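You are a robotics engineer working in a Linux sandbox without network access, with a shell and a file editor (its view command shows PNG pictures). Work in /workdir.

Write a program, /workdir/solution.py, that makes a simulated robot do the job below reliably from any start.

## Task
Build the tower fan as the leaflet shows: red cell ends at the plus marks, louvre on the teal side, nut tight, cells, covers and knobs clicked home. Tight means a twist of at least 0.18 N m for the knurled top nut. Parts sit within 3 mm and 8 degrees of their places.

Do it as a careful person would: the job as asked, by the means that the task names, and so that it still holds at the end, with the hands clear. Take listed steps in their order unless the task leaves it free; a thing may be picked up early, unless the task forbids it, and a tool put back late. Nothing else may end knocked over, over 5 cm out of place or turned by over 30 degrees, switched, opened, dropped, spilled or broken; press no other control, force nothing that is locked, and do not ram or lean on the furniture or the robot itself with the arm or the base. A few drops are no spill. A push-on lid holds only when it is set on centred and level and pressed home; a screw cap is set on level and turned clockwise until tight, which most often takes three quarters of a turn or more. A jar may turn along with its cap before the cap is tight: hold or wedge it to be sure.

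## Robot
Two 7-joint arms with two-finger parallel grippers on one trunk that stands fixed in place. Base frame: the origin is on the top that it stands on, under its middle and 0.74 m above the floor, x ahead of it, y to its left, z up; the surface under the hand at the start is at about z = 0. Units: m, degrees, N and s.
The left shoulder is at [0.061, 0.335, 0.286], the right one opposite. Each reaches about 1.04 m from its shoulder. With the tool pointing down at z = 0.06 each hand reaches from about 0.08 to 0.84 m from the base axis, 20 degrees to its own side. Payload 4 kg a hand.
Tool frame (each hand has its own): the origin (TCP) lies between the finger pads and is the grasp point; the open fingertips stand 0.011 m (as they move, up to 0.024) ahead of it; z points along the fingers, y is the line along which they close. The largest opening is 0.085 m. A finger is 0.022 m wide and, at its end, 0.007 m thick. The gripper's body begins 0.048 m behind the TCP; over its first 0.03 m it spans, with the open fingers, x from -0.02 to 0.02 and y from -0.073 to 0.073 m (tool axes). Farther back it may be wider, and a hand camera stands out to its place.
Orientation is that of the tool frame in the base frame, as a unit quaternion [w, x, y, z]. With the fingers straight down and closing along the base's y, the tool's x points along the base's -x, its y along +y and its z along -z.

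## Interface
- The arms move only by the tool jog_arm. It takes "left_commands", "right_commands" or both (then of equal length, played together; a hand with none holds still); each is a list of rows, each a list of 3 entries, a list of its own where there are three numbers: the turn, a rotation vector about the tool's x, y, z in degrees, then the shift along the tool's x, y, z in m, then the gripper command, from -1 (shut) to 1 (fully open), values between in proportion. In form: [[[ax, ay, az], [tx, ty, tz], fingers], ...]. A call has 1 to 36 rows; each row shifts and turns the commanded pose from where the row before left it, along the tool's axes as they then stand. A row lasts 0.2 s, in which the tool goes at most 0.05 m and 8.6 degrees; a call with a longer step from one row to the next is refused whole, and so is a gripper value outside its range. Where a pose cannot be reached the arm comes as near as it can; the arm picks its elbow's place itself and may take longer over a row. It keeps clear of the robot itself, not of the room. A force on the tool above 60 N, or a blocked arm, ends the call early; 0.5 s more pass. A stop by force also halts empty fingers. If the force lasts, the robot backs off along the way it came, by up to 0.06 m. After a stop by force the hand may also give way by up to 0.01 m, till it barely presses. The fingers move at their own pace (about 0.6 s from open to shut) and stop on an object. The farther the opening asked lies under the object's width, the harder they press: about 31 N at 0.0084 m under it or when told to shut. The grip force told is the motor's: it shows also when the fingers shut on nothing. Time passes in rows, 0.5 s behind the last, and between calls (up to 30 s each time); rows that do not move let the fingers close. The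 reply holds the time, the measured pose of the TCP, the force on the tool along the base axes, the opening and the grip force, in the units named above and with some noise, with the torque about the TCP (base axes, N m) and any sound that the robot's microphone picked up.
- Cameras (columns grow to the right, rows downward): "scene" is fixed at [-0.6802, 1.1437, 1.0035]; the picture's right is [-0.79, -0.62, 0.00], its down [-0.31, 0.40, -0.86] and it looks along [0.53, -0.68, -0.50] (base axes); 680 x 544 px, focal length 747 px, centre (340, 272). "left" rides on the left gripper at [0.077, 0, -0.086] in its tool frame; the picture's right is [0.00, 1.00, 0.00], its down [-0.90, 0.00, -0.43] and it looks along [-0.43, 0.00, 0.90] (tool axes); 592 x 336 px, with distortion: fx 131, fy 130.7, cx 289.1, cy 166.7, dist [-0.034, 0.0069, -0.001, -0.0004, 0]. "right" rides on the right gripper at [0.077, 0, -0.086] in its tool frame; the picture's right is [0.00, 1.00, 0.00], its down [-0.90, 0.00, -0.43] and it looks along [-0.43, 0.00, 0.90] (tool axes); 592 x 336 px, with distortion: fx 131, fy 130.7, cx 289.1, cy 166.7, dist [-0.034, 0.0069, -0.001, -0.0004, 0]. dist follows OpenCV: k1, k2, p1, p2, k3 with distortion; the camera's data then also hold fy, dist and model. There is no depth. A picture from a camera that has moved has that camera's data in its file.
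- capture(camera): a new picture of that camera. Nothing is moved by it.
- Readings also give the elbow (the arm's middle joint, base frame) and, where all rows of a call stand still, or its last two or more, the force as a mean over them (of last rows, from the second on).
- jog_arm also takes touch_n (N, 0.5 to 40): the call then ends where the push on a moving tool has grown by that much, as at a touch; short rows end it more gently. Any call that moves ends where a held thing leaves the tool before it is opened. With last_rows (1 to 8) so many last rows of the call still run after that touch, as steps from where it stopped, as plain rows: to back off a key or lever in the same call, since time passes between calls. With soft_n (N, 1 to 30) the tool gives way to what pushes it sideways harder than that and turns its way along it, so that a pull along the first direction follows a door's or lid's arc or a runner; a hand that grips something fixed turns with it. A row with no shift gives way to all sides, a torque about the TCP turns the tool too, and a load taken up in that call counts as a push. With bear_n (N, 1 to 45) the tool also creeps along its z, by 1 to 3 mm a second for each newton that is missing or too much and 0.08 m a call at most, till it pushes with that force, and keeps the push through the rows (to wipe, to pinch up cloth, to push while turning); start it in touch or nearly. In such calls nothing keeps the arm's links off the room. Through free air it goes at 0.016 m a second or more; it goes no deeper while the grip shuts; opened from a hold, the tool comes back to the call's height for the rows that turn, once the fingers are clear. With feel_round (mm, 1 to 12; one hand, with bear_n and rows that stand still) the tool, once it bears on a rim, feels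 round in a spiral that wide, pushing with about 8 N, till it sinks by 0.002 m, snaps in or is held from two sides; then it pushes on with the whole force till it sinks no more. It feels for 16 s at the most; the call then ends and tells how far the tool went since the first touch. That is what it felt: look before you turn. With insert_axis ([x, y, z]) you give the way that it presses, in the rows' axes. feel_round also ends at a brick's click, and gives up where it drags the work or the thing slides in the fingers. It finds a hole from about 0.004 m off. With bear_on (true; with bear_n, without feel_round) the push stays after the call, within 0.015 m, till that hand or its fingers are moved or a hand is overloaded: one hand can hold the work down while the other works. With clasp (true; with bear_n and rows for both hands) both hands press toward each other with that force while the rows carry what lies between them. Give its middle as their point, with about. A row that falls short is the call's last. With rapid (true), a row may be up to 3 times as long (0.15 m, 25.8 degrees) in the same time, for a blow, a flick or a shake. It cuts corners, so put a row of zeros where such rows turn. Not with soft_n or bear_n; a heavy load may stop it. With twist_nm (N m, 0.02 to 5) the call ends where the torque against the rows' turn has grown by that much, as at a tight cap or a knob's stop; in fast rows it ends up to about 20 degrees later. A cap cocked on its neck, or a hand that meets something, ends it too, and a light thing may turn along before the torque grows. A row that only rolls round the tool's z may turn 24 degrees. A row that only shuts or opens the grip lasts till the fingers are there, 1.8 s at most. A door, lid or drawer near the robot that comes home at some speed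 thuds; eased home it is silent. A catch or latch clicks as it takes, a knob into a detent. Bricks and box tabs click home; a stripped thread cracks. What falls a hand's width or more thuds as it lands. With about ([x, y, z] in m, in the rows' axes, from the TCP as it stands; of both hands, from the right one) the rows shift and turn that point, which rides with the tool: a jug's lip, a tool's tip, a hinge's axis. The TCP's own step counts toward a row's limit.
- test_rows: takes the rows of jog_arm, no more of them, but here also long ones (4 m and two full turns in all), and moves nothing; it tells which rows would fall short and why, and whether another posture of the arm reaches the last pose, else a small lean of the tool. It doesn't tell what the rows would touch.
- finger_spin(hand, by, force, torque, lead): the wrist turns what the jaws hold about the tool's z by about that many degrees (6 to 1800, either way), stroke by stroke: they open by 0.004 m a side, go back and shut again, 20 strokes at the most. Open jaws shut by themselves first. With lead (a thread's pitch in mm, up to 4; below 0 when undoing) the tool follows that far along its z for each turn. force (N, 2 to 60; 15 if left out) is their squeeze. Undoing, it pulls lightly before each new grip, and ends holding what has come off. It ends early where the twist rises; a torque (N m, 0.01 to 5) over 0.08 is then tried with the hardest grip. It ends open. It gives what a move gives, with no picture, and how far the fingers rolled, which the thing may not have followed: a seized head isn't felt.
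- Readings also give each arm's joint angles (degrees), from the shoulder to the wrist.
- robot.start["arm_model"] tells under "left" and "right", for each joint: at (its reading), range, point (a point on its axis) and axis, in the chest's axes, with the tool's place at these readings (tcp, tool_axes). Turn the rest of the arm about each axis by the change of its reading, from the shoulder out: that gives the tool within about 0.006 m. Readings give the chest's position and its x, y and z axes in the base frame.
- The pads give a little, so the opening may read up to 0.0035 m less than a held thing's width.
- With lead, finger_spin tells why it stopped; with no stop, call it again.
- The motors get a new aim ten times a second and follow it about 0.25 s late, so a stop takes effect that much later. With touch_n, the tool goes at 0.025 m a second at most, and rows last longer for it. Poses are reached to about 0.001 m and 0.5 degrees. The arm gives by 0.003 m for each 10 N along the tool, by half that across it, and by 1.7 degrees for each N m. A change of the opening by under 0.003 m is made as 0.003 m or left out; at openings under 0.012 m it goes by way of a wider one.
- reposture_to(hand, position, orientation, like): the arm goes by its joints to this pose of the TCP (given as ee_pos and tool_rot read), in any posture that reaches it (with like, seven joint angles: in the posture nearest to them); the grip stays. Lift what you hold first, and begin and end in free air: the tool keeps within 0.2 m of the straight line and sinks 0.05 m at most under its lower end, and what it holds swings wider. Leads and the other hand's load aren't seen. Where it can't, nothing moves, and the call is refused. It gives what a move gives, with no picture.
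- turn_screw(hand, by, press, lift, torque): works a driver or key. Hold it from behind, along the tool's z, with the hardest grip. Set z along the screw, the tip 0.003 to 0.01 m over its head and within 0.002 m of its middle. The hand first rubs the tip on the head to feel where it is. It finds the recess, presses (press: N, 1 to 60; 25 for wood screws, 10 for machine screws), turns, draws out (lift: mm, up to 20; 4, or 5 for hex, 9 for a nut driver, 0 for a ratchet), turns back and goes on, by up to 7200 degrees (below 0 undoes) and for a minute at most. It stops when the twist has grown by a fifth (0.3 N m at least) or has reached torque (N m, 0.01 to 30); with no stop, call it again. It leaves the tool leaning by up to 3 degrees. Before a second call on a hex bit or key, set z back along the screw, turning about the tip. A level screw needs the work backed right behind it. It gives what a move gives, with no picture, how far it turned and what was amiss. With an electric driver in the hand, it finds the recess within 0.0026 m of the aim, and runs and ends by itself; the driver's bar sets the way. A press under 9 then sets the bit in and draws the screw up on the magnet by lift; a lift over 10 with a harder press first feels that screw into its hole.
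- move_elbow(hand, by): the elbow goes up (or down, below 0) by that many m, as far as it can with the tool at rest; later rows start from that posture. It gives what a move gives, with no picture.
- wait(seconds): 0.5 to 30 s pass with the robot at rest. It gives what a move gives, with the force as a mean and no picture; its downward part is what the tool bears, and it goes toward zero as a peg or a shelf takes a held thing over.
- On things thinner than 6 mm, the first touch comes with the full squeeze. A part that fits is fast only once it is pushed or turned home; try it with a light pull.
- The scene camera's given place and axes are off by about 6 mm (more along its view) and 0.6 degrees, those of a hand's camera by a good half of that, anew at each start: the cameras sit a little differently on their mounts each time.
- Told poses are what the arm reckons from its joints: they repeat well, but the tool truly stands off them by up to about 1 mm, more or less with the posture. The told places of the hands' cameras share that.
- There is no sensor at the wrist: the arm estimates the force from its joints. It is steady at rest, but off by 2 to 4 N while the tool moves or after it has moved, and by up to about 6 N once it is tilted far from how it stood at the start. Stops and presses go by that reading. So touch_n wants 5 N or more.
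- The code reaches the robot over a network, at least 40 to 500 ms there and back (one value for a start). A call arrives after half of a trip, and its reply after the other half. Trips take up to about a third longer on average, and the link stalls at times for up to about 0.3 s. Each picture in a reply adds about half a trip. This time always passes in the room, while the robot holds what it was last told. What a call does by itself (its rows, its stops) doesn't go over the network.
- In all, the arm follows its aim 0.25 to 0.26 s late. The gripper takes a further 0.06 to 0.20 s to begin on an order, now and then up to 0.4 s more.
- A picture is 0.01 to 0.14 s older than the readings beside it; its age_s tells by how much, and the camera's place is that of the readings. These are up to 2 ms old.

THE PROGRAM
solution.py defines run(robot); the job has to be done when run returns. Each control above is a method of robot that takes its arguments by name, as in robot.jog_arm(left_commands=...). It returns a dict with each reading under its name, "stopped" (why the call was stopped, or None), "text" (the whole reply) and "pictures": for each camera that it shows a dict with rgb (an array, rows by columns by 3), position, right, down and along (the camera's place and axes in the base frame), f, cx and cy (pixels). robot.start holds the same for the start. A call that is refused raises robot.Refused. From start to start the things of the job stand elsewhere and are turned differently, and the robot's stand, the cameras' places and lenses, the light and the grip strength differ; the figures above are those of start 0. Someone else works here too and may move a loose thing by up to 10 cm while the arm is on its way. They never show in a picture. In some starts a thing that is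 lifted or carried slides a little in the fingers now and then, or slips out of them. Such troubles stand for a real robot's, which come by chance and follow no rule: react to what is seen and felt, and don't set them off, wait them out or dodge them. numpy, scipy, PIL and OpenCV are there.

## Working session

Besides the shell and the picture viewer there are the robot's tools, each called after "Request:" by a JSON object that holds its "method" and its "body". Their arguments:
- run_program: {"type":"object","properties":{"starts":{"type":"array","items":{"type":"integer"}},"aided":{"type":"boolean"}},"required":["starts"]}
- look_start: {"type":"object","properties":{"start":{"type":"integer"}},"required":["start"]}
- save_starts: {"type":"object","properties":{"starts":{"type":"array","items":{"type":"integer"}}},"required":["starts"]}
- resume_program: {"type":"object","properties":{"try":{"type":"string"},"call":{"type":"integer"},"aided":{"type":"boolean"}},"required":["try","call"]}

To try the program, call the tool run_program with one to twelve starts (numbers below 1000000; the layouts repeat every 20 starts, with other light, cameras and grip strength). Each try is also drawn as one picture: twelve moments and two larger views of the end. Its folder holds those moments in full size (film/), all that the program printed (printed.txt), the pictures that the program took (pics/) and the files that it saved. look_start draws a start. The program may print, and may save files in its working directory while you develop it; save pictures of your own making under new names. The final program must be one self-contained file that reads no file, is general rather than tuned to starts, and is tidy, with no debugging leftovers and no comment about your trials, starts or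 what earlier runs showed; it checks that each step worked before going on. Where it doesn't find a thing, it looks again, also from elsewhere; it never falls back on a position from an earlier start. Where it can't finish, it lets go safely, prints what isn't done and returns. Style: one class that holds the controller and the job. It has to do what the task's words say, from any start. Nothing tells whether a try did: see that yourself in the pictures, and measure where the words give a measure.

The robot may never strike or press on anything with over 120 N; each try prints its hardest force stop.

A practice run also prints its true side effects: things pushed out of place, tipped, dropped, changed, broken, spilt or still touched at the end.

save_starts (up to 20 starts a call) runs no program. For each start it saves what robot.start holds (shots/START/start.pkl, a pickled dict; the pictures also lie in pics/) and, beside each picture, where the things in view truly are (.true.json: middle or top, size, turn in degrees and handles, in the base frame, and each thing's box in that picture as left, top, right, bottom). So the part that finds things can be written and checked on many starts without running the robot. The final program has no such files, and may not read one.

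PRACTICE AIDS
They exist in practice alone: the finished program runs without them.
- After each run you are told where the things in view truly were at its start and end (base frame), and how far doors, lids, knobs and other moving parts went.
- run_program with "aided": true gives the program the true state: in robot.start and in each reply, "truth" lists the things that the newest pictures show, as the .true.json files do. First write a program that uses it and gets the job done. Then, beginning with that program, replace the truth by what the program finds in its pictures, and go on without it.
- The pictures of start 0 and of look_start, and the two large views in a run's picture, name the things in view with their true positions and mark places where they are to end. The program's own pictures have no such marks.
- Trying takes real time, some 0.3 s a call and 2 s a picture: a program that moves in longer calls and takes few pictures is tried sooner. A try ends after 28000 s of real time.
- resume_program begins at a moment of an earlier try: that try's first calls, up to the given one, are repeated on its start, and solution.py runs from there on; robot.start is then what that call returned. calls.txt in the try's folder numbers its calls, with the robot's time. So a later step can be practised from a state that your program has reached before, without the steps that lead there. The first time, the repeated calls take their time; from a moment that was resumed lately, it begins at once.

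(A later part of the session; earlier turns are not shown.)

```bash
cd /workdir && cat src/m_plan.py src/n_handling.py src/o_job.py src/z_run.py
```

```text
    # ------------------------------------------------------------ choosing grips and places

    def put_way(self, hand, kind, in_hand, width, goals, solids, near):
        """The best way down to one of the goals for a part that is held as `in_hand` tells."""
        paths = []
        for goal in goals:
            bottom = limits_of(posed(goal, KINDS[kind].solids))[0][2]
            lift = 0.05 if kind == "base" else max(CARRY_HEIGHT - bottom, 0.04)
            ends = [turn @ inverse(in_hand) for turn in KINDS[kind].turns]
            paths += [line(raised(goal, lift), goal, 7) @ end for end in ends if (goal @ end)[2, 2] < 0.2]
        return best_way(self.arms[hand], paths, hand_beads(loosened(width)), solids, near)

    def take_way(self, hand, part, grip, solids):
        """The best way to a grip, with the fingers wide open if there is room; the way and the opening."""
        targets = [part.pose @ turn @ grip.pose for turn in KINDS[part.kind].turns]
        paths = [way_down(at) for at in targets if at[2, 2] < -0.3 and abs(at[2, 1]) < 0.5]
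        for play in (16 * MM, 8 * MM):
            opening = min(grip.width + play, WIDEST)
            way = best_way(self.arms[hand], paths, hand_beads(opening), solids, self.rests[hand])
            if way:
                return way, opening
        return None, None

    def plan(self, part, goals, choice):
        """The hand, grip and way that take a part up so that it can be put at one of the goals, or None."""
        best = None
        solids = {hand: self.obstacles(hand, part, at_rest=True) for hand in HANDS}
        body = posed(part.pose, KINDS[part.kind].solids)
        for grip, hand in itertools.product(sorted(choice, key=lambda g: g.cost), HANDS):
            if best and grip.cost + 1 >= best.cost:
                break
            take, opening = self.take_way(hand, part, grip, solids[hand] + body)
            if take and (not best or grip.cost + take.cost < best.cost):
                put = self.put_way(hand, part.kind, inverse(grip.pose), grip.width, goals, solids[hand], take.joints)
                if put and (not best or grip.cost + take.cost + put.cost < best.cost):
                    best = Plan(hand, part, grip, opening, take, grip.cost + take.cost + put.cost)
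        return best

    def has_room(self, pose, limit):
        """Whether the parts still to come can be built in, at a cost under `limit`, on a base at `pose`."""
        passing = [thing for thing in self.things if self.base in (thing, thing.host) or thing.askew]
        solids = {hand: self.obstacles(hand, *passing, at_rest=True) for hand in HANDS}
        tower = bulk(Thing("base", pose))
        for step in STEPS:
            goals = [raised(pose @ step.seat, step.release)]
            ways = (self.put_way(hand, step.kind, inverse(grip.pose), grip.width, goals, solids[hand] + tower,
                                 self.rests[hand]) for grip in KINDS[step.kind].grips for hand in HANDS)
            if not self.seated(step) and not any(way and way.cost < limit for way in ways):
                return False
            tower += bulk(Thing(step.kind, pose @ step.seat))
        return True

    def free_places(self, thing, margin):
        """Places on the table in front of the robot where a thing can stand, and how much room each has round it."""
        places = lattice(((0.15, 0.39), (-0.3, 0.3)), 0.012)[::5, ::5].reshape(-1, 3)
        solids = self.others(thing, *self.riders(thing)) + self.fixtures()
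        room = clearance(solids, places[:, None], np.array([np.linalg.norm(KINDS[thing.kind].solids[0].half)]), 0.1)
        return places[room > margin, :2], room[room > margin]

    def open_places(self, part, rest):
        """Poses just over the table for a part that is to rest in the given way with much room round it."""
        places, room = self.free_places(part, 0.005)
        merit = self.rng.normal(room.round(2), 0.005) - 0.05 * np.linalg.norm(places - OPEN_MIDDLE, axis=1)
        kind, yaw = KINDS[part.kind], yaw_of(self.base.pose)
        is_disc = len(kind.turns) >= len(ROUND) and abs(rest[2, 2]) > 0.9
        places = places[spread_out(places, merit, 0.05, 1)[:5]]
        return [standing(x, y, LEEWAY, yaw + turn) @ resting(kind, rest) for x, y in places
                for turn in range(0, 360, 360 if is_disc else 60)]

    # ------------------------------------------------------------ taking and letting go

    def take(self, parts, goals, spare=False):
        """Takes up one of the parts in a grip that suits the goals. False if there is no such grip."""
        for _ in range(3):
            plans = (self.plan(part, goals, spare_grips(part) if spare else KINDS[part.kind].grips) for part in parts)
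            plan = min(filter(None, plans), key=lambda p: p.cost, default=None)
            if plan is None:
                return False
            path = self.hover(plan.hand, plan.part, plan.opening, plan.way)
            if path is not None:
                self.grasp(plan, path)
                return True
        raise Setback(f"the {parts[0].kind} keeps moving")

    def hover(self, hand, part, opening, way):
        """Brings a hand over a part and looks. Gives the way's poses by that look, or None if it needs a new way."""
        planned = part.pose
        self.make_way_for(hand)
        if opening < self.jaws[hand]:
            self.set_jaws(hand, opening)
        self.travel(hand, way.joints)
        self.jaws[hand] = opening
        self.move(hand, way.poses[1], rest=3)
        self.aim_at(part, self.look(hand))
        length, angle = gap(planned, part.pose)
        if length < 7 * MM and angle < 8:
            return part.pose @ inverse(planned) @ way.poses
        self.move(hand, way.poses[0])
        return None

    def approach(self, part, paths, costs, opening):
        """Brings a hand to the hovering place on one of some ways down to a part. Gives the hand and its way."""
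        paths = [inverse(part.pose) @ path for path in paths]
        for _ in range(3):
            ways = {hand: best_way(self.arms[hand], [part.pose @ path for path in paths], hand_beads(opening),
                                   self.obstacles(hand, part, at_rest=True), self.joints(hand), costs)
                    for hand in HANDS}
            hand = min(filter(ways.get, HANDS), key=lambda side: ways[side].cost, default=None)
            path = self.hover(hand, part, opening, ways[hand]) if hand else None
            if path is not None:
                self.move(hand, path[1])
                return hand, path
        raise Setback(f"the {part.kind} cannot be reached")

    def grasp(self, plan, path):
        hand, part, grip = plan.hand, plan.part, plan.grip
        self.move(hand, path[1])
        self.move(hand, path[-1], touch_n=12, rest=1)
        self.set_jaws(hand, 0)
        if abs(self.opening(hand) - grip.width) > 4 * MM:
            self.set_jaws(hand, plan.opening)
            raise self.lost(part, "is not between the fingers")
        self.held = SimpleNamespace(
            hand=hand, part=part, width=self.opening(hand), in_hand=inverse(grip.pose), grasped=inverse(grip.pose),
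            spread=LEANING_HOLD if part.host or part.askew else SQUARE_HOLD, was_askew=part.askew, setbacks=0)
        part.host = None
        self.move(hand, path[1], pace=0.015)
        self.move(hand, path[0], rest=2)

    def load_pose(self):
        return self.tool(self.held.hand) @ self.held.in_hand

    def lower(self, height, force, pace):
        """Lowers the part in hand straight down to a height, or until it pushes with `force`."""
        hand = self.held.hand
        return self.jog(hand, raised(self.aim[hand], height - self.load_pose()[2, 3]), touch_n=force, pace=pace)

    def let_go(self, clear):
        """Opens the fingers a little and rises to the height `clear`."""
        hold, hand, self.held = self.held, self.held.hand, None
        self.set_jaws(hand, loosened(hold.width))
        self.jog(hand, raised(self.aim[hand], 0.025), pace=0.01)
        self.aim[hand] = self.tool(hand)
        self.move(hand, raised(self.aim[hand], max(clear - self.aim[hand][2, 3], 0)), rest=2)

    def way_for_load(self, goals):
        hold, hand = self.held, self.held.hand
        return self.put_way(hand, hold.part.kind, hold.in_hand, hold.width, goals,
                            self.obstacles(hand, at_rest=True), self.joints(hand))

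    def carry_to(self, goals):
        """Carries the part in hand to the start of its way down to one of the goals, and gives that way."""
        hand, way = self.held.hand, self.way_for_load(goals)
        if way is None:
            raise Setback(f"there is no way to put the {self.held.part.kind} down")
        self.make_way_for(hand)
        self.travel(hand, way.joints)
        self.move(hand, way.poses[0], rest=2)
        return way

    def set_down(self, goals):
        """Sets the part in hand down on the table, from one of the goals, which are just over it."""
        hold, hand, part = self.held, self.held.hand, self.held.part
        way = self.carry_to(goals)
        goal = way.poses[-1] @ hold.in_hand
        goal = shifted(resting(KINDS[part.kind], goal[:3, :3]), goal[:3, 3] * (1, 1, 0))
        if not hold.setbacks:
            self.move(hand, raised(way.poses[-1], 0.04))
        self.lower(goal[2, 3] - 5 * MM, 7, 0.002)
        self.note(part, righted(KINDS[part.kind], goal))
        self.let_go(way.poses[-1][2, 3] + 0.06)
        if hold.was_askew or hold.setbacks:
            self.forget(part)
        else:
            self.aim_at(part, self.look(hand))

    def put_aside(self):
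        """Sets the part in hand down in the open, upright if that can be done."""
        part = self.held.part
        choices = ([raised(place, spare) for place in self.open_places(part, rest)]
                   for rest in KINDS[part.kind].rests + [self.load_pose()[:3, :3]] for spare in (0, 0.012))
        self.set_down(next(filter(self.way_for_load, choices), []))

    def bring_out(self, parts, seat):
        """Sets a part that no grip takes to its seat down where one does, or at least turns or pushes it that way."""
        name, kind = parts[0].kind, KINDS[parts[0].kind]
        for turn, rest in enumerate(kind.rests[:1] + kind.rests):
            goals = self.open_places(parts[0], rest)
            if not turn:
                handy = (goal for goal in goals if self.plan(Thing(name, raised(goal, -LEEWAY)), [seat], kind.grips))
                goals = list(itertools.islice(handy, 6))
            if goals and self.take(parts, goals, spare=True):
                return self.set_down(goals)
        if not parts[0].host:
            self.nudge(parts[0])

    def nudge(self, part):
        """Pushes a loose part toward more room with the shut fingertips."""
        body, fingers = posed(part.pose, KINDS[part.kind].solids), hand_beads(0)
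        beads, around = beads_in(body), self.fixtures() + self.others(part)
        paths, costs = [], []
        for heading in self.rng.uniform(0, 20) + np.arange(0, 360, 20):
            along = spin(EZ, heading)[:, 0]
            ahead = beads[:, :3] + np.outer((0.3, 0.6, 1), NUDGE * along)[:, None]
            room = clearance(around, ahead, np.zeros(len(beads)), NUDGE).mean()
            behind = part.pose[:3, 3] - np.outer(np.arange(100) * MM, along)
            start = behind[distance(body[0], behind) > 15 * MM][0]
            start[2] = max(start[2] - 6 * MM, 1.5 * MM)
            for at, cost in zip(*touches(start, heading + np.array([90, 270]), LEANS[:7])):
                if clearance(body, placed_beads(np.array(way_down(at)), fingers), fingers[:, 3]).min() > 2 * MM:
                    paths.append(way_down(at) + [shifted(at, NUDGE * along)])
                    costs.append(cost - 100 * room + 10 * np.linalg.norm((start + NUDGE * along)[:2] - OPEN_MIDDLE))
        hand, path = self.approach(part, paths, costs, 0)
        self.forget(part)
        self.jog(hand, raised(path[-2], -3 * MM), touch_n=6, pace=0.002)
        self.jog(hand, shifted(self.aim[hand], path[-1][:3, 3] - path[-2][:3, 3]), touch_n=10, pace=0.004)
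        self.jog(hand, blend(self.aim[hand], path[-2], 0.2))
        self.move(hand, raised(self.aim[hand], HOVER), pace=0.015)

    def move_base(self):
        """Carries the base to the nearest place that gives the hands room round it. False if that cannot be done."""
        if not self.plan(self.base, [raised(self.base.pose, LEEWAY)], KINDS["base"].grips):
            return False
        places = self.free_places(self.base, -0.01)[0]
        apart = np.linalg.norm(places - self.base.pose[:2, 3], axis=1)
        places = places[np.argsort(apart)][np.sort(apart) > 0.015][::3]
        for limit, (x, y) in itertools.product((AMPLE, CRAMPED), places):
            goal = standing(x, y, LEEWAY, yaw_of(self.base.pose))
            if self.has_room(goal, limit) and self.take([self.base], [goal]):
                self.roomy = goal
                self.set_down([goal])
                return True
        return False

    def fetch(self, step):
        """Takes up a part for a step, in a grip in which it can be built in."""
        for limit in np.linspace(CRAMPED, AMPLE, 4):
            parts = [thing for thing in self.things if thing.kind == step.kind and not thing.step]
            if not parts:
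                raise Setback(f"the {step.name} is not to be seen")
            parts = [part for part in parts if part.askew or part.host is self.base] or parts
            seat = raised(self.base.pose @ step.seat, step.release)
            steady = [part for part in parts if part.kind in dict(RACKED) or nearest_rest(part)[1] < 5]
            if self.take(steady, [seat]):
                return
            if self.has_room(self.base.pose, limit) or not self.move_base():
                self.bring_out(parts, seat)
                self.find_lost_parts([])
        raise Setback(f"no grip suits the {step.name}")

    # ------------------------------------------------------------ building a part in

    def line_up(self, step):
        """Brings the part in hand to just over its way in, by sight. Gives the height at which the hand is clear."""
        hold, hand = self.held, self.held.hand
        for _ in range(3):
            way = self.carry_to([raised(self.base.pose @ step.seat, step.release)])
            seat = inverse(self.base.pose) @ raised(way.poses[-1], -step.release) @ hold.in_hand
            view = self.look(hand)
            if self.check_hold(view) & self.check_host(self.base, view):
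                break
        else:
            raise Setback("the base keeps moving")
        goal = raised(self.base.pose @ seat, step.entry + 6 * MM) @ inverse(hold.in_hand)
        for _ in range(3):
            self.move(hand, raised(goal, max(self.aim[hand][2, 3] - goal[2, 3], 0)))
            if not self.jog(hand, goal, touch_n=10, rest=2):
                early = self.load_pose()[2, 3] - (self.base.pose @ seat)[2, 3] - step.entry
                hold.grasped = inverse(self.tool(hand)) @ raised(self.load_pose(), -early)
                self.move(hand, raised(self.aim[hand], 8 * MM), rest=2)
            view = self.look(hand)
            if not self.check_hold(view) & self.check_host(self.base, view):
                raise Setback("the part and the base are no longer lined up")
            goal = raised(self.base.pose @ seat, step.entry + 6 * MM) @ inverse(hold.in_hand)
            length, angle = gap(self.aim[hand], goal)
            if length < 2.5 * MM and angle < 1.5:
                break
        self.move(hand, goal, rest=1)
        return way.poses[0][2, 3]

    def insert(self, step):
        """Lowers the part into its guides. If it meets a rim, it feels for them or is tried a little to one side."""
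        hold, hand = self.held, self.held.hand
        start, self.clicked = self.aim[hand] @ hold.in_hand, False
        for offset in itertools.islice(self.pecks, len(PECKS)):
            over = shifted(start, self.base.pose[:3, 0] * offset * MM) @ inverse(hold.in_hand)
            self.move(hand, over, rest=2)
            unloaded = self.force(hand)[2]
            if not self.sink(step) and step.kind != "cell":
                self.jog(hand, rest=2, bear_n=12, feel_round=4, insert_axis=(-self.aim[hand][2, :3]).tolist())
                self.sink(step)
            if self.is_inside(step) or step.kind == "nut" and self.force_if_drawn(hand) < unloaded - 5:
                return
            self.move(hand, raised(self.aim[hand], over[2, 3] - self.aim[hand][2, 3]), rest=2)
            if not self.check_hold(self.look(hand)):
                raise Setback(f"the {step.name} has tipped in the fingers")
        raise Setback(f"the {step.name} does not go in")

    def force_if_drawn(self, hand):
        """The upward force on a hand that is drawn up a little for a moment; it tells if a thread has caught."""
        start = self.aim[hand]
        self.jog(hand, raised(start, 4 * MM), rest=3)
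        force = self.force(hand)[2]
        self.jog(hand, start, rest=1)
        return force

    def sink(self, step):
        """Lowers the part in hand toward its seat till it meets something. Whether it is then inside its guides."""
        force, pace = {"cell": (5.5, 0.001), "knob": (FIRM, 0.004)}.get(step.kind, (8, 0.004))
        self.lower((self.base.pose @ step.seat)[2, 3] + step.release + MM, force, pace)
        return self.is_inside(step)

    def is_inside(self, step):
        return self.clicked or self.load_pose()[2, 3] < (self.base.pose @ step.seat)[2, 3] + step.slack

    def press(self, part, force):
        """Presses on a part in its seat with the shut fingers. Gives how far over its place it then sits."""
        poses, costs = presses(part.step)
        hand, path = self.approach(part, [way_down(at) for at in self.base.pose @ poses], costs, 0)
        self.move(hand, raised(path[-1], max(part.step.slack, 0.03)))
        self.jog(hand, raised(path[-1], -force * GIVE - 5 * MM), touch_n=force, pace=0.002)
        excess = self.tool(hand)[2, 3] - path[-1][2, 3]
        self.move(hand, path[1], pace=0.015)
        self.move(hand, path[0])
        return excess

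    def press_home(self, part):
        """Presses a part till it clicks, or till it is down if it has no catch."""
        step = part.step
        for force in (step.push, min(step.push + 10, HARDEST)):
            excess = self.press(part, force)
            if excess < -3.5 * MM:
                raise self.lost(part, "is not in its place")
            if self.clicked if step.push == CLICK else excess < 2.5 * MM:
                return
        self.jammed = not self.jammed
        if self.jammed:
            raise self.lost(part, "does not go home")
        self.seat(part, raised(step.seat, excess))
        raise Setback(f"the {step.name} has to come out again")

    def twist(self, hand, by, torque):
        """Turns the nut on, and gives the twist that it has met."""
        self.jaws[hand] = loosened(KINDS["nut"].grips[0].width)
        text = self.order("finger_spin", hand=hand, by=by, force=20, torque=torque, lead=1.0)["text"]
        self.aim[hand] = self.tool(hand)
        slipping = re.search(r"at about ([\d.]+) N m", text)
        return torque if "rose to the torque" in text else float(slipping[1]) if slipping else 0.0

    def tighten(self, nut):
        """Runs the nut down its thread, then tightens it till it has twice met the twist that it needs."""
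        grip = KINDS["nut"].grips[0]
        paths = [way_down(raised(nut.pose, 2.5 * MM) @ turn @ grip.pose) for turn in ROUND]
        hand, path = self.approach(nut, paths, 0, loosened(grip.width))
        twists = []
        for _ in range(20):
            spot = frame(path[-1][:3, 3], pointing_down(yaw_of(self.aim[hand])))
            if not self.jog(hand, spot, touch_n=15, rest=1):
                raise self.lost(nut, "does not sit on its thread")
            twists.append(self.twist(hand, 120, NUT_TORQUE) if any(twists) else self.twist(hand, 360, NUT_TORQUE_LIGHT))
            if self.opening(hand) < grip.width / 2:
                raise self.lost(nut, "is not on the rod")
            if sum(twist > NUT_TORQUE_NEEDED for twist in twists) == 2:
                return self.move(hand, raised(self.aim[hand], HOVER), pace=0.015)
        raise Setback("the nut does not get tight")

    def seat(self, part, seat, step=None):
        """Takes note that a part sits on the base; with a step, in its place."""
        part.host, part.seat, part.step, part.pose = self.base, seat, step, self.base.pose @ seat

    def seated(self, step):
        return next((thing for thing in self.things if thing.step is step), None)

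    def build_in(self, step):
        if not self.seated(step):
            if not self.held:
                self.fetch(step)
            part, clear = self.held.part, self.line_up(step)
            self.insert(step)
            if step.kind == "nut":
                self.twist(self.held.hand, 360, NUT_TORQUE_LIGHT)
            self.seat(part, step.seat, step)
            self.let_go(clear)
        if step.kind == "nut":
            self.tighten(self.seated(step))
        elif step.push:
            self.press_home(self.seated(step))

    # ------------------------------------------------------------ the job

    def make_room(self):
        """Moves the base if it stands at a new place and the hands lack room round it."""
        if self.roomy is None or gap(self.roomy, self.base.pose)[0] > 0.02:
            self.roomy = self.base.pose
            if not self.has_room(self.base.pose, CRAMPED):
                self.move_base()

    def rise(self):
        """Lifts both hands straight up, clear of everything on the table."""
        for hand in HANDS:
            goal = raised(self.aim[hand], max(0.34 - self.aim[hand][2, 3], 0))
            goal[0, 3] = min(goal[0, 3], 0.4)
            self.jog(hand, raised(self.aim[hand], goal[2, 3] - self.aim[hand][2, 3]), goal, pace=0.02)

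    def recover(self):
        """Gets the hands clear after a setback. A part in hand gets two more tries, else all is looked at afresh."""
        self.rise()
        if self.held:
            self.held.setbacks += 1
            if self.held.setbacks < 3 and self.held.part is not self.base:
                return
            self.put_aside()
        if self.walls_seen:
            self.look_again()
            self.make_room()

    def persist(self, name, action, *arguments):
        """Tries an action until it works, a few times at most."""
        self.clicked, self.jammed, self.pecks = False, False, itertools.cycle(PECKS)
        for arm in self.arms.values():
            arm.shunned.clear()
        for attempt in range(12):
            try:
                if attempt:
                    self.recover()
                return action(*arguments)
            except Setback as setback:
                print(f"{name}: {setback}")
        raise Setback(f"{name} failed")

    def withdraw(self):
        """Puts down what is still in hand and takes both hands out of the way."""
        for _ in range(3):
            with suppress(Setback):
                self.rise()
                if self.held:
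                    self.put_aside()
                for hand in HANDS:
                    self.travel(hand, self.rests[hand])
                return

    def build(self):
        todo = list(STEPS)
        try:
            self.rise()
            self.persist("looking round", self.get_bearings)
            self.persist("making room", self.make_room)
            while todo:
                self.persist(todo[0].name, self.build_in, todo[0])
                todo.pop(0)
        except Setback:
            print("Not done:", ", ".join(step.name for step in todo))
        self.withdraw()


def run(robot):
    FanBuilder(robot).build()
```

```bash
cd /workdir && cat src/f_finding.py src/g_strays.py && cat y1.py
```

```text
# ---------------------------------------------------------------- finding things by their colours

# Limits of log red/green, log blue/green and log brightness, each against the table beside the spot,
# and how softly they end.
ANY = (-9, 9)
COLOURS = {
    "table": ((-0.03, 0.03), (-0.03, 0.03), (-0.3, 0.12), (0.04, 0.04, 0.2)),
    "white": ((0.0, 0.13), (-0.19, -0.08), (0.1, 9), (0.08, 0.05, 0.4)),
    "cream": ((0.08, 0.25), (-0.36, -0.21), (0.2, 9), (0.08, 0.05, 0.4)),
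    "shadow": ((-0.04, 0.04), (-0.04, 0.04), (-0.8, 0), (0.05, 0.05, 0.2)),
    "grey": ((-0.05, 0.3), (-0.4, 0.05), (-9, 9), (0.08, 0.08, 1)),
    "tan": ((0.1, 0.4), (-0.8, -0.24), (-1, 9), (0.08, 0.06, 0.4)),
    "pale": ((-0.04, 0.12), (-0.12, 0.04), (0.28, 9), (0.08, 0.06, 0.26)),
    "dark": ((-0.05, 0.6), (-0.6, 0.05), (-9, -0.3), (0.08, 0.08, 0.27)),
    "black": ((-0.2, 0.3), (-0.3, 0.2), (-9, -1.0), (0.2, 0.2, 0.6)),
    "green": ((-9, -0.4), (-9, -0.35), ANY, (0.25, 0.17, 1)),
    "red": ((0.45, 9), (-0.35, 0.15), ANY, (0.28, 0.15, 1)),
    "teal": ((-9, -0.35), (-0.17, 0.05), ANY, (0.25, 0.1, 1)),
    "blue": ((-9, -0.15), (0.18, 9), ANY, (0.12, 0.1, 1)),
}
LIGHT_COLOURS = ("white", "cream", "tan", "pale", "grey")  # these cannot be told apart in glare
Sighting = namedtuple("Sighting", "pose score support")
UNSEEN = Sighting(None, 0.0, 0.0)
CELL = 3 * MM
TABLE_GREY = 105
WORKTOP = ((-0.18, 0.6), (-0.84, 0.66))
OFF_THE_TABLE = [block((-9e5, -150), (-9e5, 9e5), (-9e5, 2))] + [
    block((-9e5, 9e5), y, (-9e5, 2)) for y in ((-9e5, -810), (630, 9e5))]


def score_of(seen):
    return seen.score


def make_view(hand, picture, mount, opening, solids):
    """A hand camera's picture, with what the robot leaves clear in it, its tints against the table and its glare."""
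    axes = np.column_stack([picture[name] for name in ("right", "down", "along")])
    told = frame(picture["position"], Rotation.from_matrix(axes).as_matrix())
    lens = (picture["f"], picture["fy"], picture["cx"], picture["cy"], *picture["dist"])
    beads = hand_beads(opening)
    beads = beads[beads[:, 0] < 0.03]
    beads = np.column_stack([apply(told @ inverse(CAMERA), beads[:, :3]), beads[:, 3] + 1.5 * MM])
    image = cv2.GaussianBlur(picture["rgb"].astype(np.float32), (0, 0), 0.5)
    view = View(hand, image, told, twisted(told, mount), lens, solids, beads, None, None)

    size, logs = image.shape[1::-1], np.log(image + 3)
    tint = np.dstack([logs[..., 0] - logs[..., 1], logs[..., 2] - logs[..., 1], logs.mean(2)])
    coarse = cv2.resize(tint, None, fx=0.25, fy=0.25, interpolation=cv2.INTER_AREA)
    points = back_project(view, 4.0 * np.indices(coarse.shape[:2])[::-1].transpose(1, 2, 0) + 1.5)
    clear = ~hidden(points, view.pose[:3, 3], solids, beads).reshape(coarse.shape[:2])
    on_table = clear & (np.abs(points[:, :2] - (0.16, -0.07)) < (0.23, 0.46)).all(1).reshape(clear.shape)
    table = np.median(coarse[on_table if on_table.sum() > 50 else clear], axis=0)
    gain = np.float32(np.clip(TABLE_GREY / np.exp(table[2]), 1, 2))
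    for _ in range(3):
        weight = (clear * np.exp(-0.5 * (((coarse - table) / (0.03, 0.03, 0.2)) ** 2).sum(2)))[..., None]
        spread = cv2.GaussianBlur(np.dstack([weight * (coarse - table), weight]), (0, 0), 4)
        table = table + spread[..., :3] / (spread[..., 3:] + 0.05)
    glare = (image[..., :2].max(2) > 247) & (image[..., :2].min(2) > 215)
    tint = np.dstack([tint - cv2.resize(table, size), glare]).astype(np.float32)
    return view._replace(image=image * gain, clear=cv2.resize(clear.astype(np.float32), size), tint=tint)


def coloured(tints, colour):
    """How well tints match a colour, from 0 to 1."""
    *limits, softness = COLOURS[colour]
    low, high = np.array(limits).T
    match = (1 - np.maximum(low - tints[..., :3], tints[..., :3] - high) / softness).clip(0, 1).prod(-1)
    return np.maximum(match, tints[..., 3]) if colour in LIGHT_COLOURS else match


def colour_share(views, points, colour, others=()):
    """How much of a colour the views show at each point, and how well they see it."""
    total, seen = np.zeros(len(points)), np.zeros(len(points))
    for view in views:
        eye = view.pose[:3, 3]
        weight = (0.3 / np.linalg.norm(points - eye, axis=1).clip(0.2)) ** 3
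        near = np.flatnonzero(weight > 0.1)
        pixels = project(view, points[near])
        in_sight = in_picture(view, pixels) & ~hidden(points[near], eye, others)
        weight = weight[near] * in_sight * sample(view.clear, pixels)
        total[near] += weight * coloured(sample(view.tint, pixels), colour)
        seen[near] += weight
    return total / (seen + 0.03), seen


def lattice(area, height):
    """Points a CELL apart over an area (its x limits and its y limits), as x by y by 3."""
    x, y = (np.arange(low, high + CELL / 2, CELL) for low, high in area)
    return np.stack(np.broadcast_arrays(x[:, None], y, height), -1)


def stencils(kind, pose):
    """A level slice through each coloured piece of a thing, and the table round it, with a weight for each point."""
    result = []
    for colour, solid in [(kind.colour, kind.solids[0])] + kind.spots:
        solid = posed(pose, [solid])[0]
        extent = np.abs(solid.pose[:3, :3]) @ solid.half
        reach = np.ceil((np.abs(solid.pose[:2, 3] - pose[:2, 3]) + extent[:2]) / CELL + 3) * CELL
        height = solid.pose[2, 3] + extent[2] * (0.95 if abs(solid.pose[2, 2]) > 0.9 or not solid.radius else 0.4)
        points = lattice(np.column_stack([pose[:2, 3] - reach, pose[:2, 3] + reach]), height)
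        apart = distance(solid, points)
        inside, ring = apart < 0, (apart > CELL) & (apart < 3 * CELL)
        result.append((colour, points, inside / max(inside.sum(), 1) - ring / ring.sum()))
    body = kind.solids[0]
    reach = np.ceil((body.half.max() if is_round(body) else np.linalg.norm(body.half[:2])) / CELL + 9) * CELL
    points = lattice(pose[:2, 3:] + (-reach, reach), 0)
    ring = np.abs(np.linalg.norm((points - pose[:3, 3])[..., :2], axis=2) - reach + 2 * CELL) < 2 * CELL
    return result + [("table", points, ring / ring.sum())]


def overall(scores):
    """One score from those of a thing's stencils."""
    *pieces, table = np.clip(scores, 0, 1)
    return (np.exp(np.log(np.add(pieces, 0.03)).mean(0)) - 0.03) * np.minimum(table / 0.6, 1)


def likeness(views, kind, pose, others=()):
    """How well the views show a thing's colours inside it and not round it, from 0 to 1."""
    scores = []
    for colour, points, weights in stencils(kind, pose):
        shares, seen = colour_share(views, points[weights != 0], colour, others)
        seen, inside = seen.clip(0, 0.3), weights[weights != 0] > 0
        within, around = (shares[k] @ seen[k] / (seen[k].sum() + 0.02 * k.sum() + 1e-9) for k in (inside, ~inside))
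        scores.append(within - around)
    return float(max(overall(scores), 0))


def likely_poses(views, kind, rest, area, others, count):
    """The likeliest free places in an area for a thing that rests like `rest`, but for its place and its yaw."""
    first = posed(rest, kind.solids)[0]
    is_disc = is_round(first) and abs(first.pose[2, 2]) > 0.9
    yaws = [0] if is_disc else np.arange(0, 360 if kind.spots else 180, 5 if first.half.max() > 0.05 else 10)
    padded = np.array(area) + np.array([-1, 1]) * np.ceil(first.half.max() / CELL + 6) * CELL
    maps, scores = {}, []
    for yaw in yaws:
        pieces = []
        for colour, points, weights in stencils(kind, standing(0, 0, 0, yaw) @ rest):
            layer = colour, round(points[0, 0, 2], 3)
            if layer not in maps:
                grid = lattice(padded, layer[1])
                maps[layer] = colour_share(views, grid.reshape(-1, 3), colour)[0].reshape(grid.shape[:2])
            pieces.append(cv2.filter2D(maps[layer], -1, weights))
        scores.append(overall(pieces))
    best, turn = np.max(scores, 0), np.argmax(scores, 0)
    within = ((grid[..., :2] >= np.array(area)[:, 0]) & (grid[..., :2] <= np.array(area)[:, 1])).all(-1)
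    peaks = np.argwhere(within & (best == maximum_filter(best, 7)) & (best > 0.02))
    poses = [standing(*grid[i, j, :2], 0, yaws[turn[i, j]]) @ rest for i, j in peaks[np.argsort(-best[tuple(peaks.T)])]]
    return list(itertools.islice((pose for pose in poses if is_free(kind, pose, others)), count))


def is_free(kind, pose, others):
    """Whether a thing can be at `pose` without lying deep in other things."""
    beads = beads_in(posed(pose, kind.solids[:1]))
    return clearance(others, beads[None, :, :3], beads[:, 3])[0] > -5 * MM


def nearest_views(views, pose, count):
    """The views that see a place from nearest."""
    seen = [colour_share([view], pose[None, :3, 3], "table")[1][0] for view in views]
    return [views[k] for k in np.argsort(seen)[::-1][:count] if seen[k] > 0]


def sighting(views, kind, pose, others):
    """A thing fitted near `pose` on the table, and how sure it is that it is there, from 0 to 1."""
    views = nearest_views(views, pose, 6)
    if not views:
        return Sighting(pose, 0.0, 0.0)
    fit = fit_shape(views, kind.solids, pose, (3, 3, 0, 0, 0, 3), others + posed(pose, kind.extras))
    return Sighting(fit.pose, float(np.sqrt(fit.support * likeness(views, kind, fit.pose, others))), fit.support)


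def front_wall(views, others):
    """Solids for the cartons and the leaning leaflet that stand where the free table ends."""
    grid = lattice(((0.3, 0.62), WORKTOP[1]), 0)
    shares, seen = colour_share(views, grid.reshape(-1, 3), "table", others)
    taken = clearance(others, grid.reshape(-1, 1, 3), np.zeros(1)) < 8 * MM
    shares[taken], seen[taken] = 1, 1
    evidence = gaussian_filter1d(((shares - 0.35) * seen.clip(0, 0.2)).reshape(grid.shape[:2]), 3, axis=1).cumsum(0)
    known = evidence.max(0) > 0.8
    y = grid[0, :, 1]
    front = np.interp(y, y[known], grid[evidence.argmax(0), 0, 0][known]) if known.any() else np.full(len(y), 0.38)
    strips, solids = np.array_split(np.arange(len(y)), 25), []
    fronts = np.array([np.percentile(front[strip], 25) / MM for strip in strips])
    fronts[1:-1] = np.maximum(fronts[1:-1], np.minimum(fronts[:-2], fronts[2:]) - 10)
    for strip, x in zip(strips, fronts):
        across = y[strip[0]] / MM - 2, y[strip[-1]] / MM + 2
        solids += [block((x, 900), across, (0, 185)), block((x + 50, 900), across, (0, 290))]
    return solids


# ---------------------------------------------------------------- finding a part that lies anyhow

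# The face of a part that is plain while the one opposite is not: its direction, and half its size (mm).
PLAIN_FACES = {"cover": (EZ, (33, 11, 11)), "knob": (EZ, (3.5, 3.5, 7)), "nut": (EZ, (6, 6, 10)),
               "side": (EX, (5, 24, 50))}
VOXEL = 4 * MM


def colour_all_round(name):
    """What a thing may look like from any side, in light or in shade."""
    return {"cover": "tan", "motor": "grey", "nut": "grey"}.get(name, KINDS[name].colour)


def surprise(view, colour, things, room):
    """For each pixel, how much better a colour explains it than the table and the known things do, from -1 to 1."""
    size = view.image.shape[1::-1]
    pixels = 2.0 * np.indices((size[1] // 2, size[0] // 2))[::-1].transpose(1, 2, 0) + 0.5
    points = back_project(view, pixels)

    def covered(solids):
        mask = hidden(points, view.pose[:3, 3], solids).reshape(pixels.shape[:2])
        return cv2.resize(cv2.dilate(mask.astype(np.float32), np.ones((3, 3))), size)

    table = coloured(view.tint, "table")
    match = coloured(view.tint, colour) * (1 - 0.7 * table)
    explained = np.maximum(np.maximum(table, 0.7 * coloured(view.tint, "shadow")), covered(room + OFF_THE_TABLE))
    for thing in things:
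        if in_picture(view, project(view, thing.pose[:3, 3]), -100):
            kind = KINDS[thing.kind]
            looks = np.maximum(coloured(view.tint, kind.colour), coloured(view.tint, colour_all_round(thing.kind)))
            explained = np.maximum(explained, covered(bulk(thing)) * np.maximum(looks, 0.4))
            for mark, solid in kind.spots:
                explained = np.maximum(explained, covered(posed(thing.pose, [solid])) * coloured(view.tint, mark))
    return cv2.GaussianBlur((match - explained).astype(np.float32), (0, 0), 1.0)


def surprise_in_space(views, maps, grid, others):
    """The views' mean surprise at each point of a grid; low inside known things."""
    points = grid.reshape(-1, 3)
    pixels = [project(view, points) for view in views]
    values = np.array([sample(image, at) for image, at in zip(maps, pixels)])
    seen = np.array([in_picture(view, at) * sample(view.clear, at) for view, at in zip(views, pixels)])
    open_points = np.flatnonzero((values * seen).max(0) > -0.1)
    for k, view in enumerate(views):
        seen[k, open_points] *= ~hidden(points[open_points], view.pose[:3, 3], others)
    result = ((values * seen).sum(0) - 0.25) / (seen.sum(0) + 1.2)
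    inside = clearance(others, points[open_points, None], np.zeros(1), VOXEL) < -MM
    result[open_points[inside]] = -1
    return result.reshape(grid.shape[:3])


def levelled(kind, pose):
    """A round part spun about its axis, so that its y is level."""
    axis = pose[:3, :3] @ kind.solids[0].pose[:3, 2]
    if not is_round(kind.solids[0]) or abs(axis[2]) > 0.99:
        return pose
    y = unit(np.cross(EZ, axis))
    axes = (axis, y, np.cross(axis, y)) if kind.turns is KEYED else (np.cross(y, axis), y, axis)
    return frame(pose[:3, 3], np.column_stack(axes))


def filling_poses(kind, space, corner, count):
    """Unlike poses in which a part takes in much of the surprise in a space, each with how much."""
    rng, body = np.random.default_rng(3), kind.solids[0]
    points = apply(body.pose, rng.uniform(-1, 1, (400, 3)) * body.half)
    points = points[distance(body, points) < 0][:70]
    size = np.linalg.norm(body.half)

    def fill(places, rotations):
        index = (points @ rotations.transpose(0, 2, 1) + places[:, None] - corner) / VOXEL
        return map_coordinates(space, index.transpose(2, 0, 1), order=1, cval=-1.0).mean(1)

    odds = gaussian_filter(space, body.half.min() / VOXEL / 2).clip(0.01).ravel() ** 4
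    drawn = rng.choice(odds.size, 12000, p=odds / odds.sum())
    places = corner + VOXEL * np.column_stack(np.unravel_index(drawn, space.shape))
    rotations = Rotation.random(len(places), rng).as_matrix()
    rotations[::2] = turns(EZ, rng.uniform(0, 7, 6000)) @ np.array(kind.rests)[rng.integers(len(kind.rests), size=6000)]
    keep = spread_out(places, fill(places, rotations), 2 * size, 100)[:400]
    places, rotations = places[keep], rotations[keep]
    best = fill(places, rotations)
    for stride in np.geomspace(size / 6, MM, 60):
        there = places + rng.normal(0, stride, places.shape)
        turned = Rotation.from_rotvec(rng.normal(0, stride / size, places.shape)).as_matrix() @ rotations
        values = fill(there, turned)
        better = values > best
        places[better], rotations[better], best[better] = there[better], turned[better], values[better]
    found = []
    for k in np.argsort(-best):
        pose = frame(places[k], rotations[k])
        near = [other for other in found if np.linalg.norm(other[:3, 3] - places[k]) < size]
        if len(found) < count and len(near) < count / 2 and not any(alike(body, pose, other) for other in near):
            found.append(pose)
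    return found, lambda pose: float(fill(pose[None, :3, 3], pose[None, :3, :3])[0])


def spread_out(places, values, spacing, most):
    """The indices of places from the best on, with no more than `most` in any cube of some size."""
    counts, result = Counter(), []
    for k in np.argsort(-values):
        cube = tuple(places[k] // spacing)
        counts[cube] += 1
        if counts[cube] <= most:
            result.append(k)
    return result


def unrest(kind, pose, others):
    """By how much a part at a pose would float, or lie inside other things."""
    rims = [(solid.pose, perimeter(solid, 5 * MM)[0], z) for solid in posed(pose, kind.solids + kind.extras)
            for z in np.linspace(-1, 1, 5) * solid.half[2]]
    points = np.vstack([apply(at, np.insert(rim, 2, z, axis=1)) for at, rim, z in rims])
    return abs(min(distance(solid, points).min() for solid in others + [TABLE]))


def alike(solid, a, b):
    """Whether a solid takes up much the same room at two poses."""
    cosines = np.abs(np.diag((a @ solid.pose)[:3, :3].T @ (b @ solid.pose)[:3, :3]))
    turned = cosines[2 if is_round(solid) else 0:].min() < np.cos(min(0.4, 0.007 / solid.half.max()))
    return not turned and np.linalg.norm(a[:3, 3] - b[:3, 3]) < 7 * MM


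def roughness(views, pose, normal, half, others):
    """How unevenly bright a face of a part looks, from 0 to 1; 0.5 if it does not show."""
    grid = np.array(list(itertools.product(np.linspace(-1, 1, 13), repeat=2)))
    axis = np.abs(normal).argmax()
    points = apply(pose, np.insert(grid, axis, normal[axis], axis=1) * half * MM)
    total, weights = 0.025, 0.05
    for view in views:
        eye, pixels = view.pose[:3, 3], project(view, points)
        seen = in_picture(view, pixels) & ~hidden(points, eye, others + view.solids, view.beads)
        weight = max(unit(eye - points.mean(0)) @ pose[:3, :3] @ normal - 0.3, 0) * seen.mean() ** 4
        if weight:
            total += weight * min(sample(view.tint, pixels[seen])[:, 2].std() / 0.16, 1)
            weights += weight
    return total / weights


def right_way_round(views, name, pose, others):
    """How well the marks that tell a part's ends or faces apart agree with a pose, from -1 to 1."""
    if name == "plate":
        pins, body = KINDS[name].extras[:2], posed(pose, KINDS[name].solids)
        return fit_shape(views, pins, pose, (1, 1, 1, 0, 0, 0), others + body).support
    if name in PLAIN_FACES:
        normal, half = PLAIN_FACES[name]
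        return roughness(views, pose, -normal, half, others) - roughness(views, pose, normal, half, others)
    return sum(colour_share(views, apply(pose, solid.pose[None, :3, 3]), colour, others)[0][0]
               for colour, solid in KINDS[name].spots if colour == "red")


def lying_poses(kind, pose, others):
    """The ways in which a part near a pose could lie flat on what is under it."""
    under = [limits_of([solid])[1][2] for solid in others
             if solid.pose[2, 3] < pose[2, 3] and distance(solid, np.r_[pose[:2, 3], solid.pose[2, 3]]) < 0]
    longest = pose[:3, np.argmax(np.diff(limits_of(kind.solids), axis=0))]
    heading = np.degrees(np.arctan2(longest[1], longest[0]))
    return [standing(*pose[:2, 3], max(under, default=0), heading + turn) @ resting(kind, rest) for rest in kind.rests
            for turn in range(0, 360, 90 if kind.turns is not ROUND else 360 if abs(rest[2, 2]) > 0.9 else 20)]


def find_stray(views, name, place, seats, things, room):
    """The best sighting, round a place or in one of the seats, of a part that may lie anyhow and on anything."""
    kind, others = KINDS[name], [solid for thing in things for solid in bulk(thing)]
    maps = [surprise(view, colour_all_round(name), things, room) for view in views]
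    corner = np.r_[place[:2] - 32 * VOXEL, -VOXEL]
    grid = corner + VOXEL * np.indices((65, 65, 50)).transpose(1, 2, 3, 0)
    poses, fill = filling_poses(kind, surprise_in_space(views, maps, grid, others + [TABLE]), corner, 30)
    swing = min(14, 0.25 / np.linalg.norm(kind.solids[0].half))
    free, flat = np.repeat((3, swing), 3), (3, 3, 0, 0, 0, swing)

    def fitted(pose, spread, favour=0.0):
        fit = fit_shape(views, kind.solids, pose, spread, others, rounds=3)
        doubt = np.clip(unrest(kind, fit.pose, others) / (30 * MM) - 0.07, 0, 0.15)
        return Sighting(fit.pose, fit.evidence + 0.5 * fill(fit.pose) - doubt + favour, fit.support)

    best = max((fitted(pose, free) for pose in poses), key=score_of)
    for jolt in DRAWS[-12:] * free * np.repeat((MM, np.radians(1)), 3):
        best = max(best, fitted(twisted(best.pose, jolt), free), key=score_of)
    middle = frame(np.mean(limits_of(kind.solids), axis=0))
    flips = [middle @ frame(rotation=spin(axis, 180)) @ inverse(middle) for axis in (EX, EY, EZ)]
    found = [best] + [fitted(best.pose @ flip, 0.6 * free) for flip in flips]
    found += [fitted(pose, flat, 0.1) for pose in lying_poses(kind, best.pose, others)]
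    found += [fitted(seat, (0.7, 0.7, 1.5, 0.5, 0.5, 0.5), 0.1) for seat in seats]
    best = max(sorted(found, key=score_of)[-10:],
               key=lambda seen: seen.score + 0.3 * right_way_round(views, name, seen.pose, others))
    return best._replace(pose=levelled(kind, righted(kind, best.pose)))
exec(open('/workdir/off.py').read())
rng=np.random.default_rng(1)
for tag in sys.argv[1:]:
    out=[]
    for run in sorted(glob.glob('runs/032*')):
        f=sorted(glob.glob(f'{run}/cap*{tag}.pkl'))[0]
        s,v,d=robot_from(f); true=s.base.pose.copy(); r=''
        for off in (standing(0,0,0,20),standing(.01,.009,0,-9),standing(-.004,.003,0,4),standing(-.06,.05,0,0)):
            s.note(s.base,true@off)
            try:
                s.check_host(s.base,v); l,a=gap(s.base.pose,true); r+='o' if l<.004 and a<3 else 'W'
            except Setback: r+='-'
        out.append(r)
    print(tag,' '.join(out),flush=True)
```

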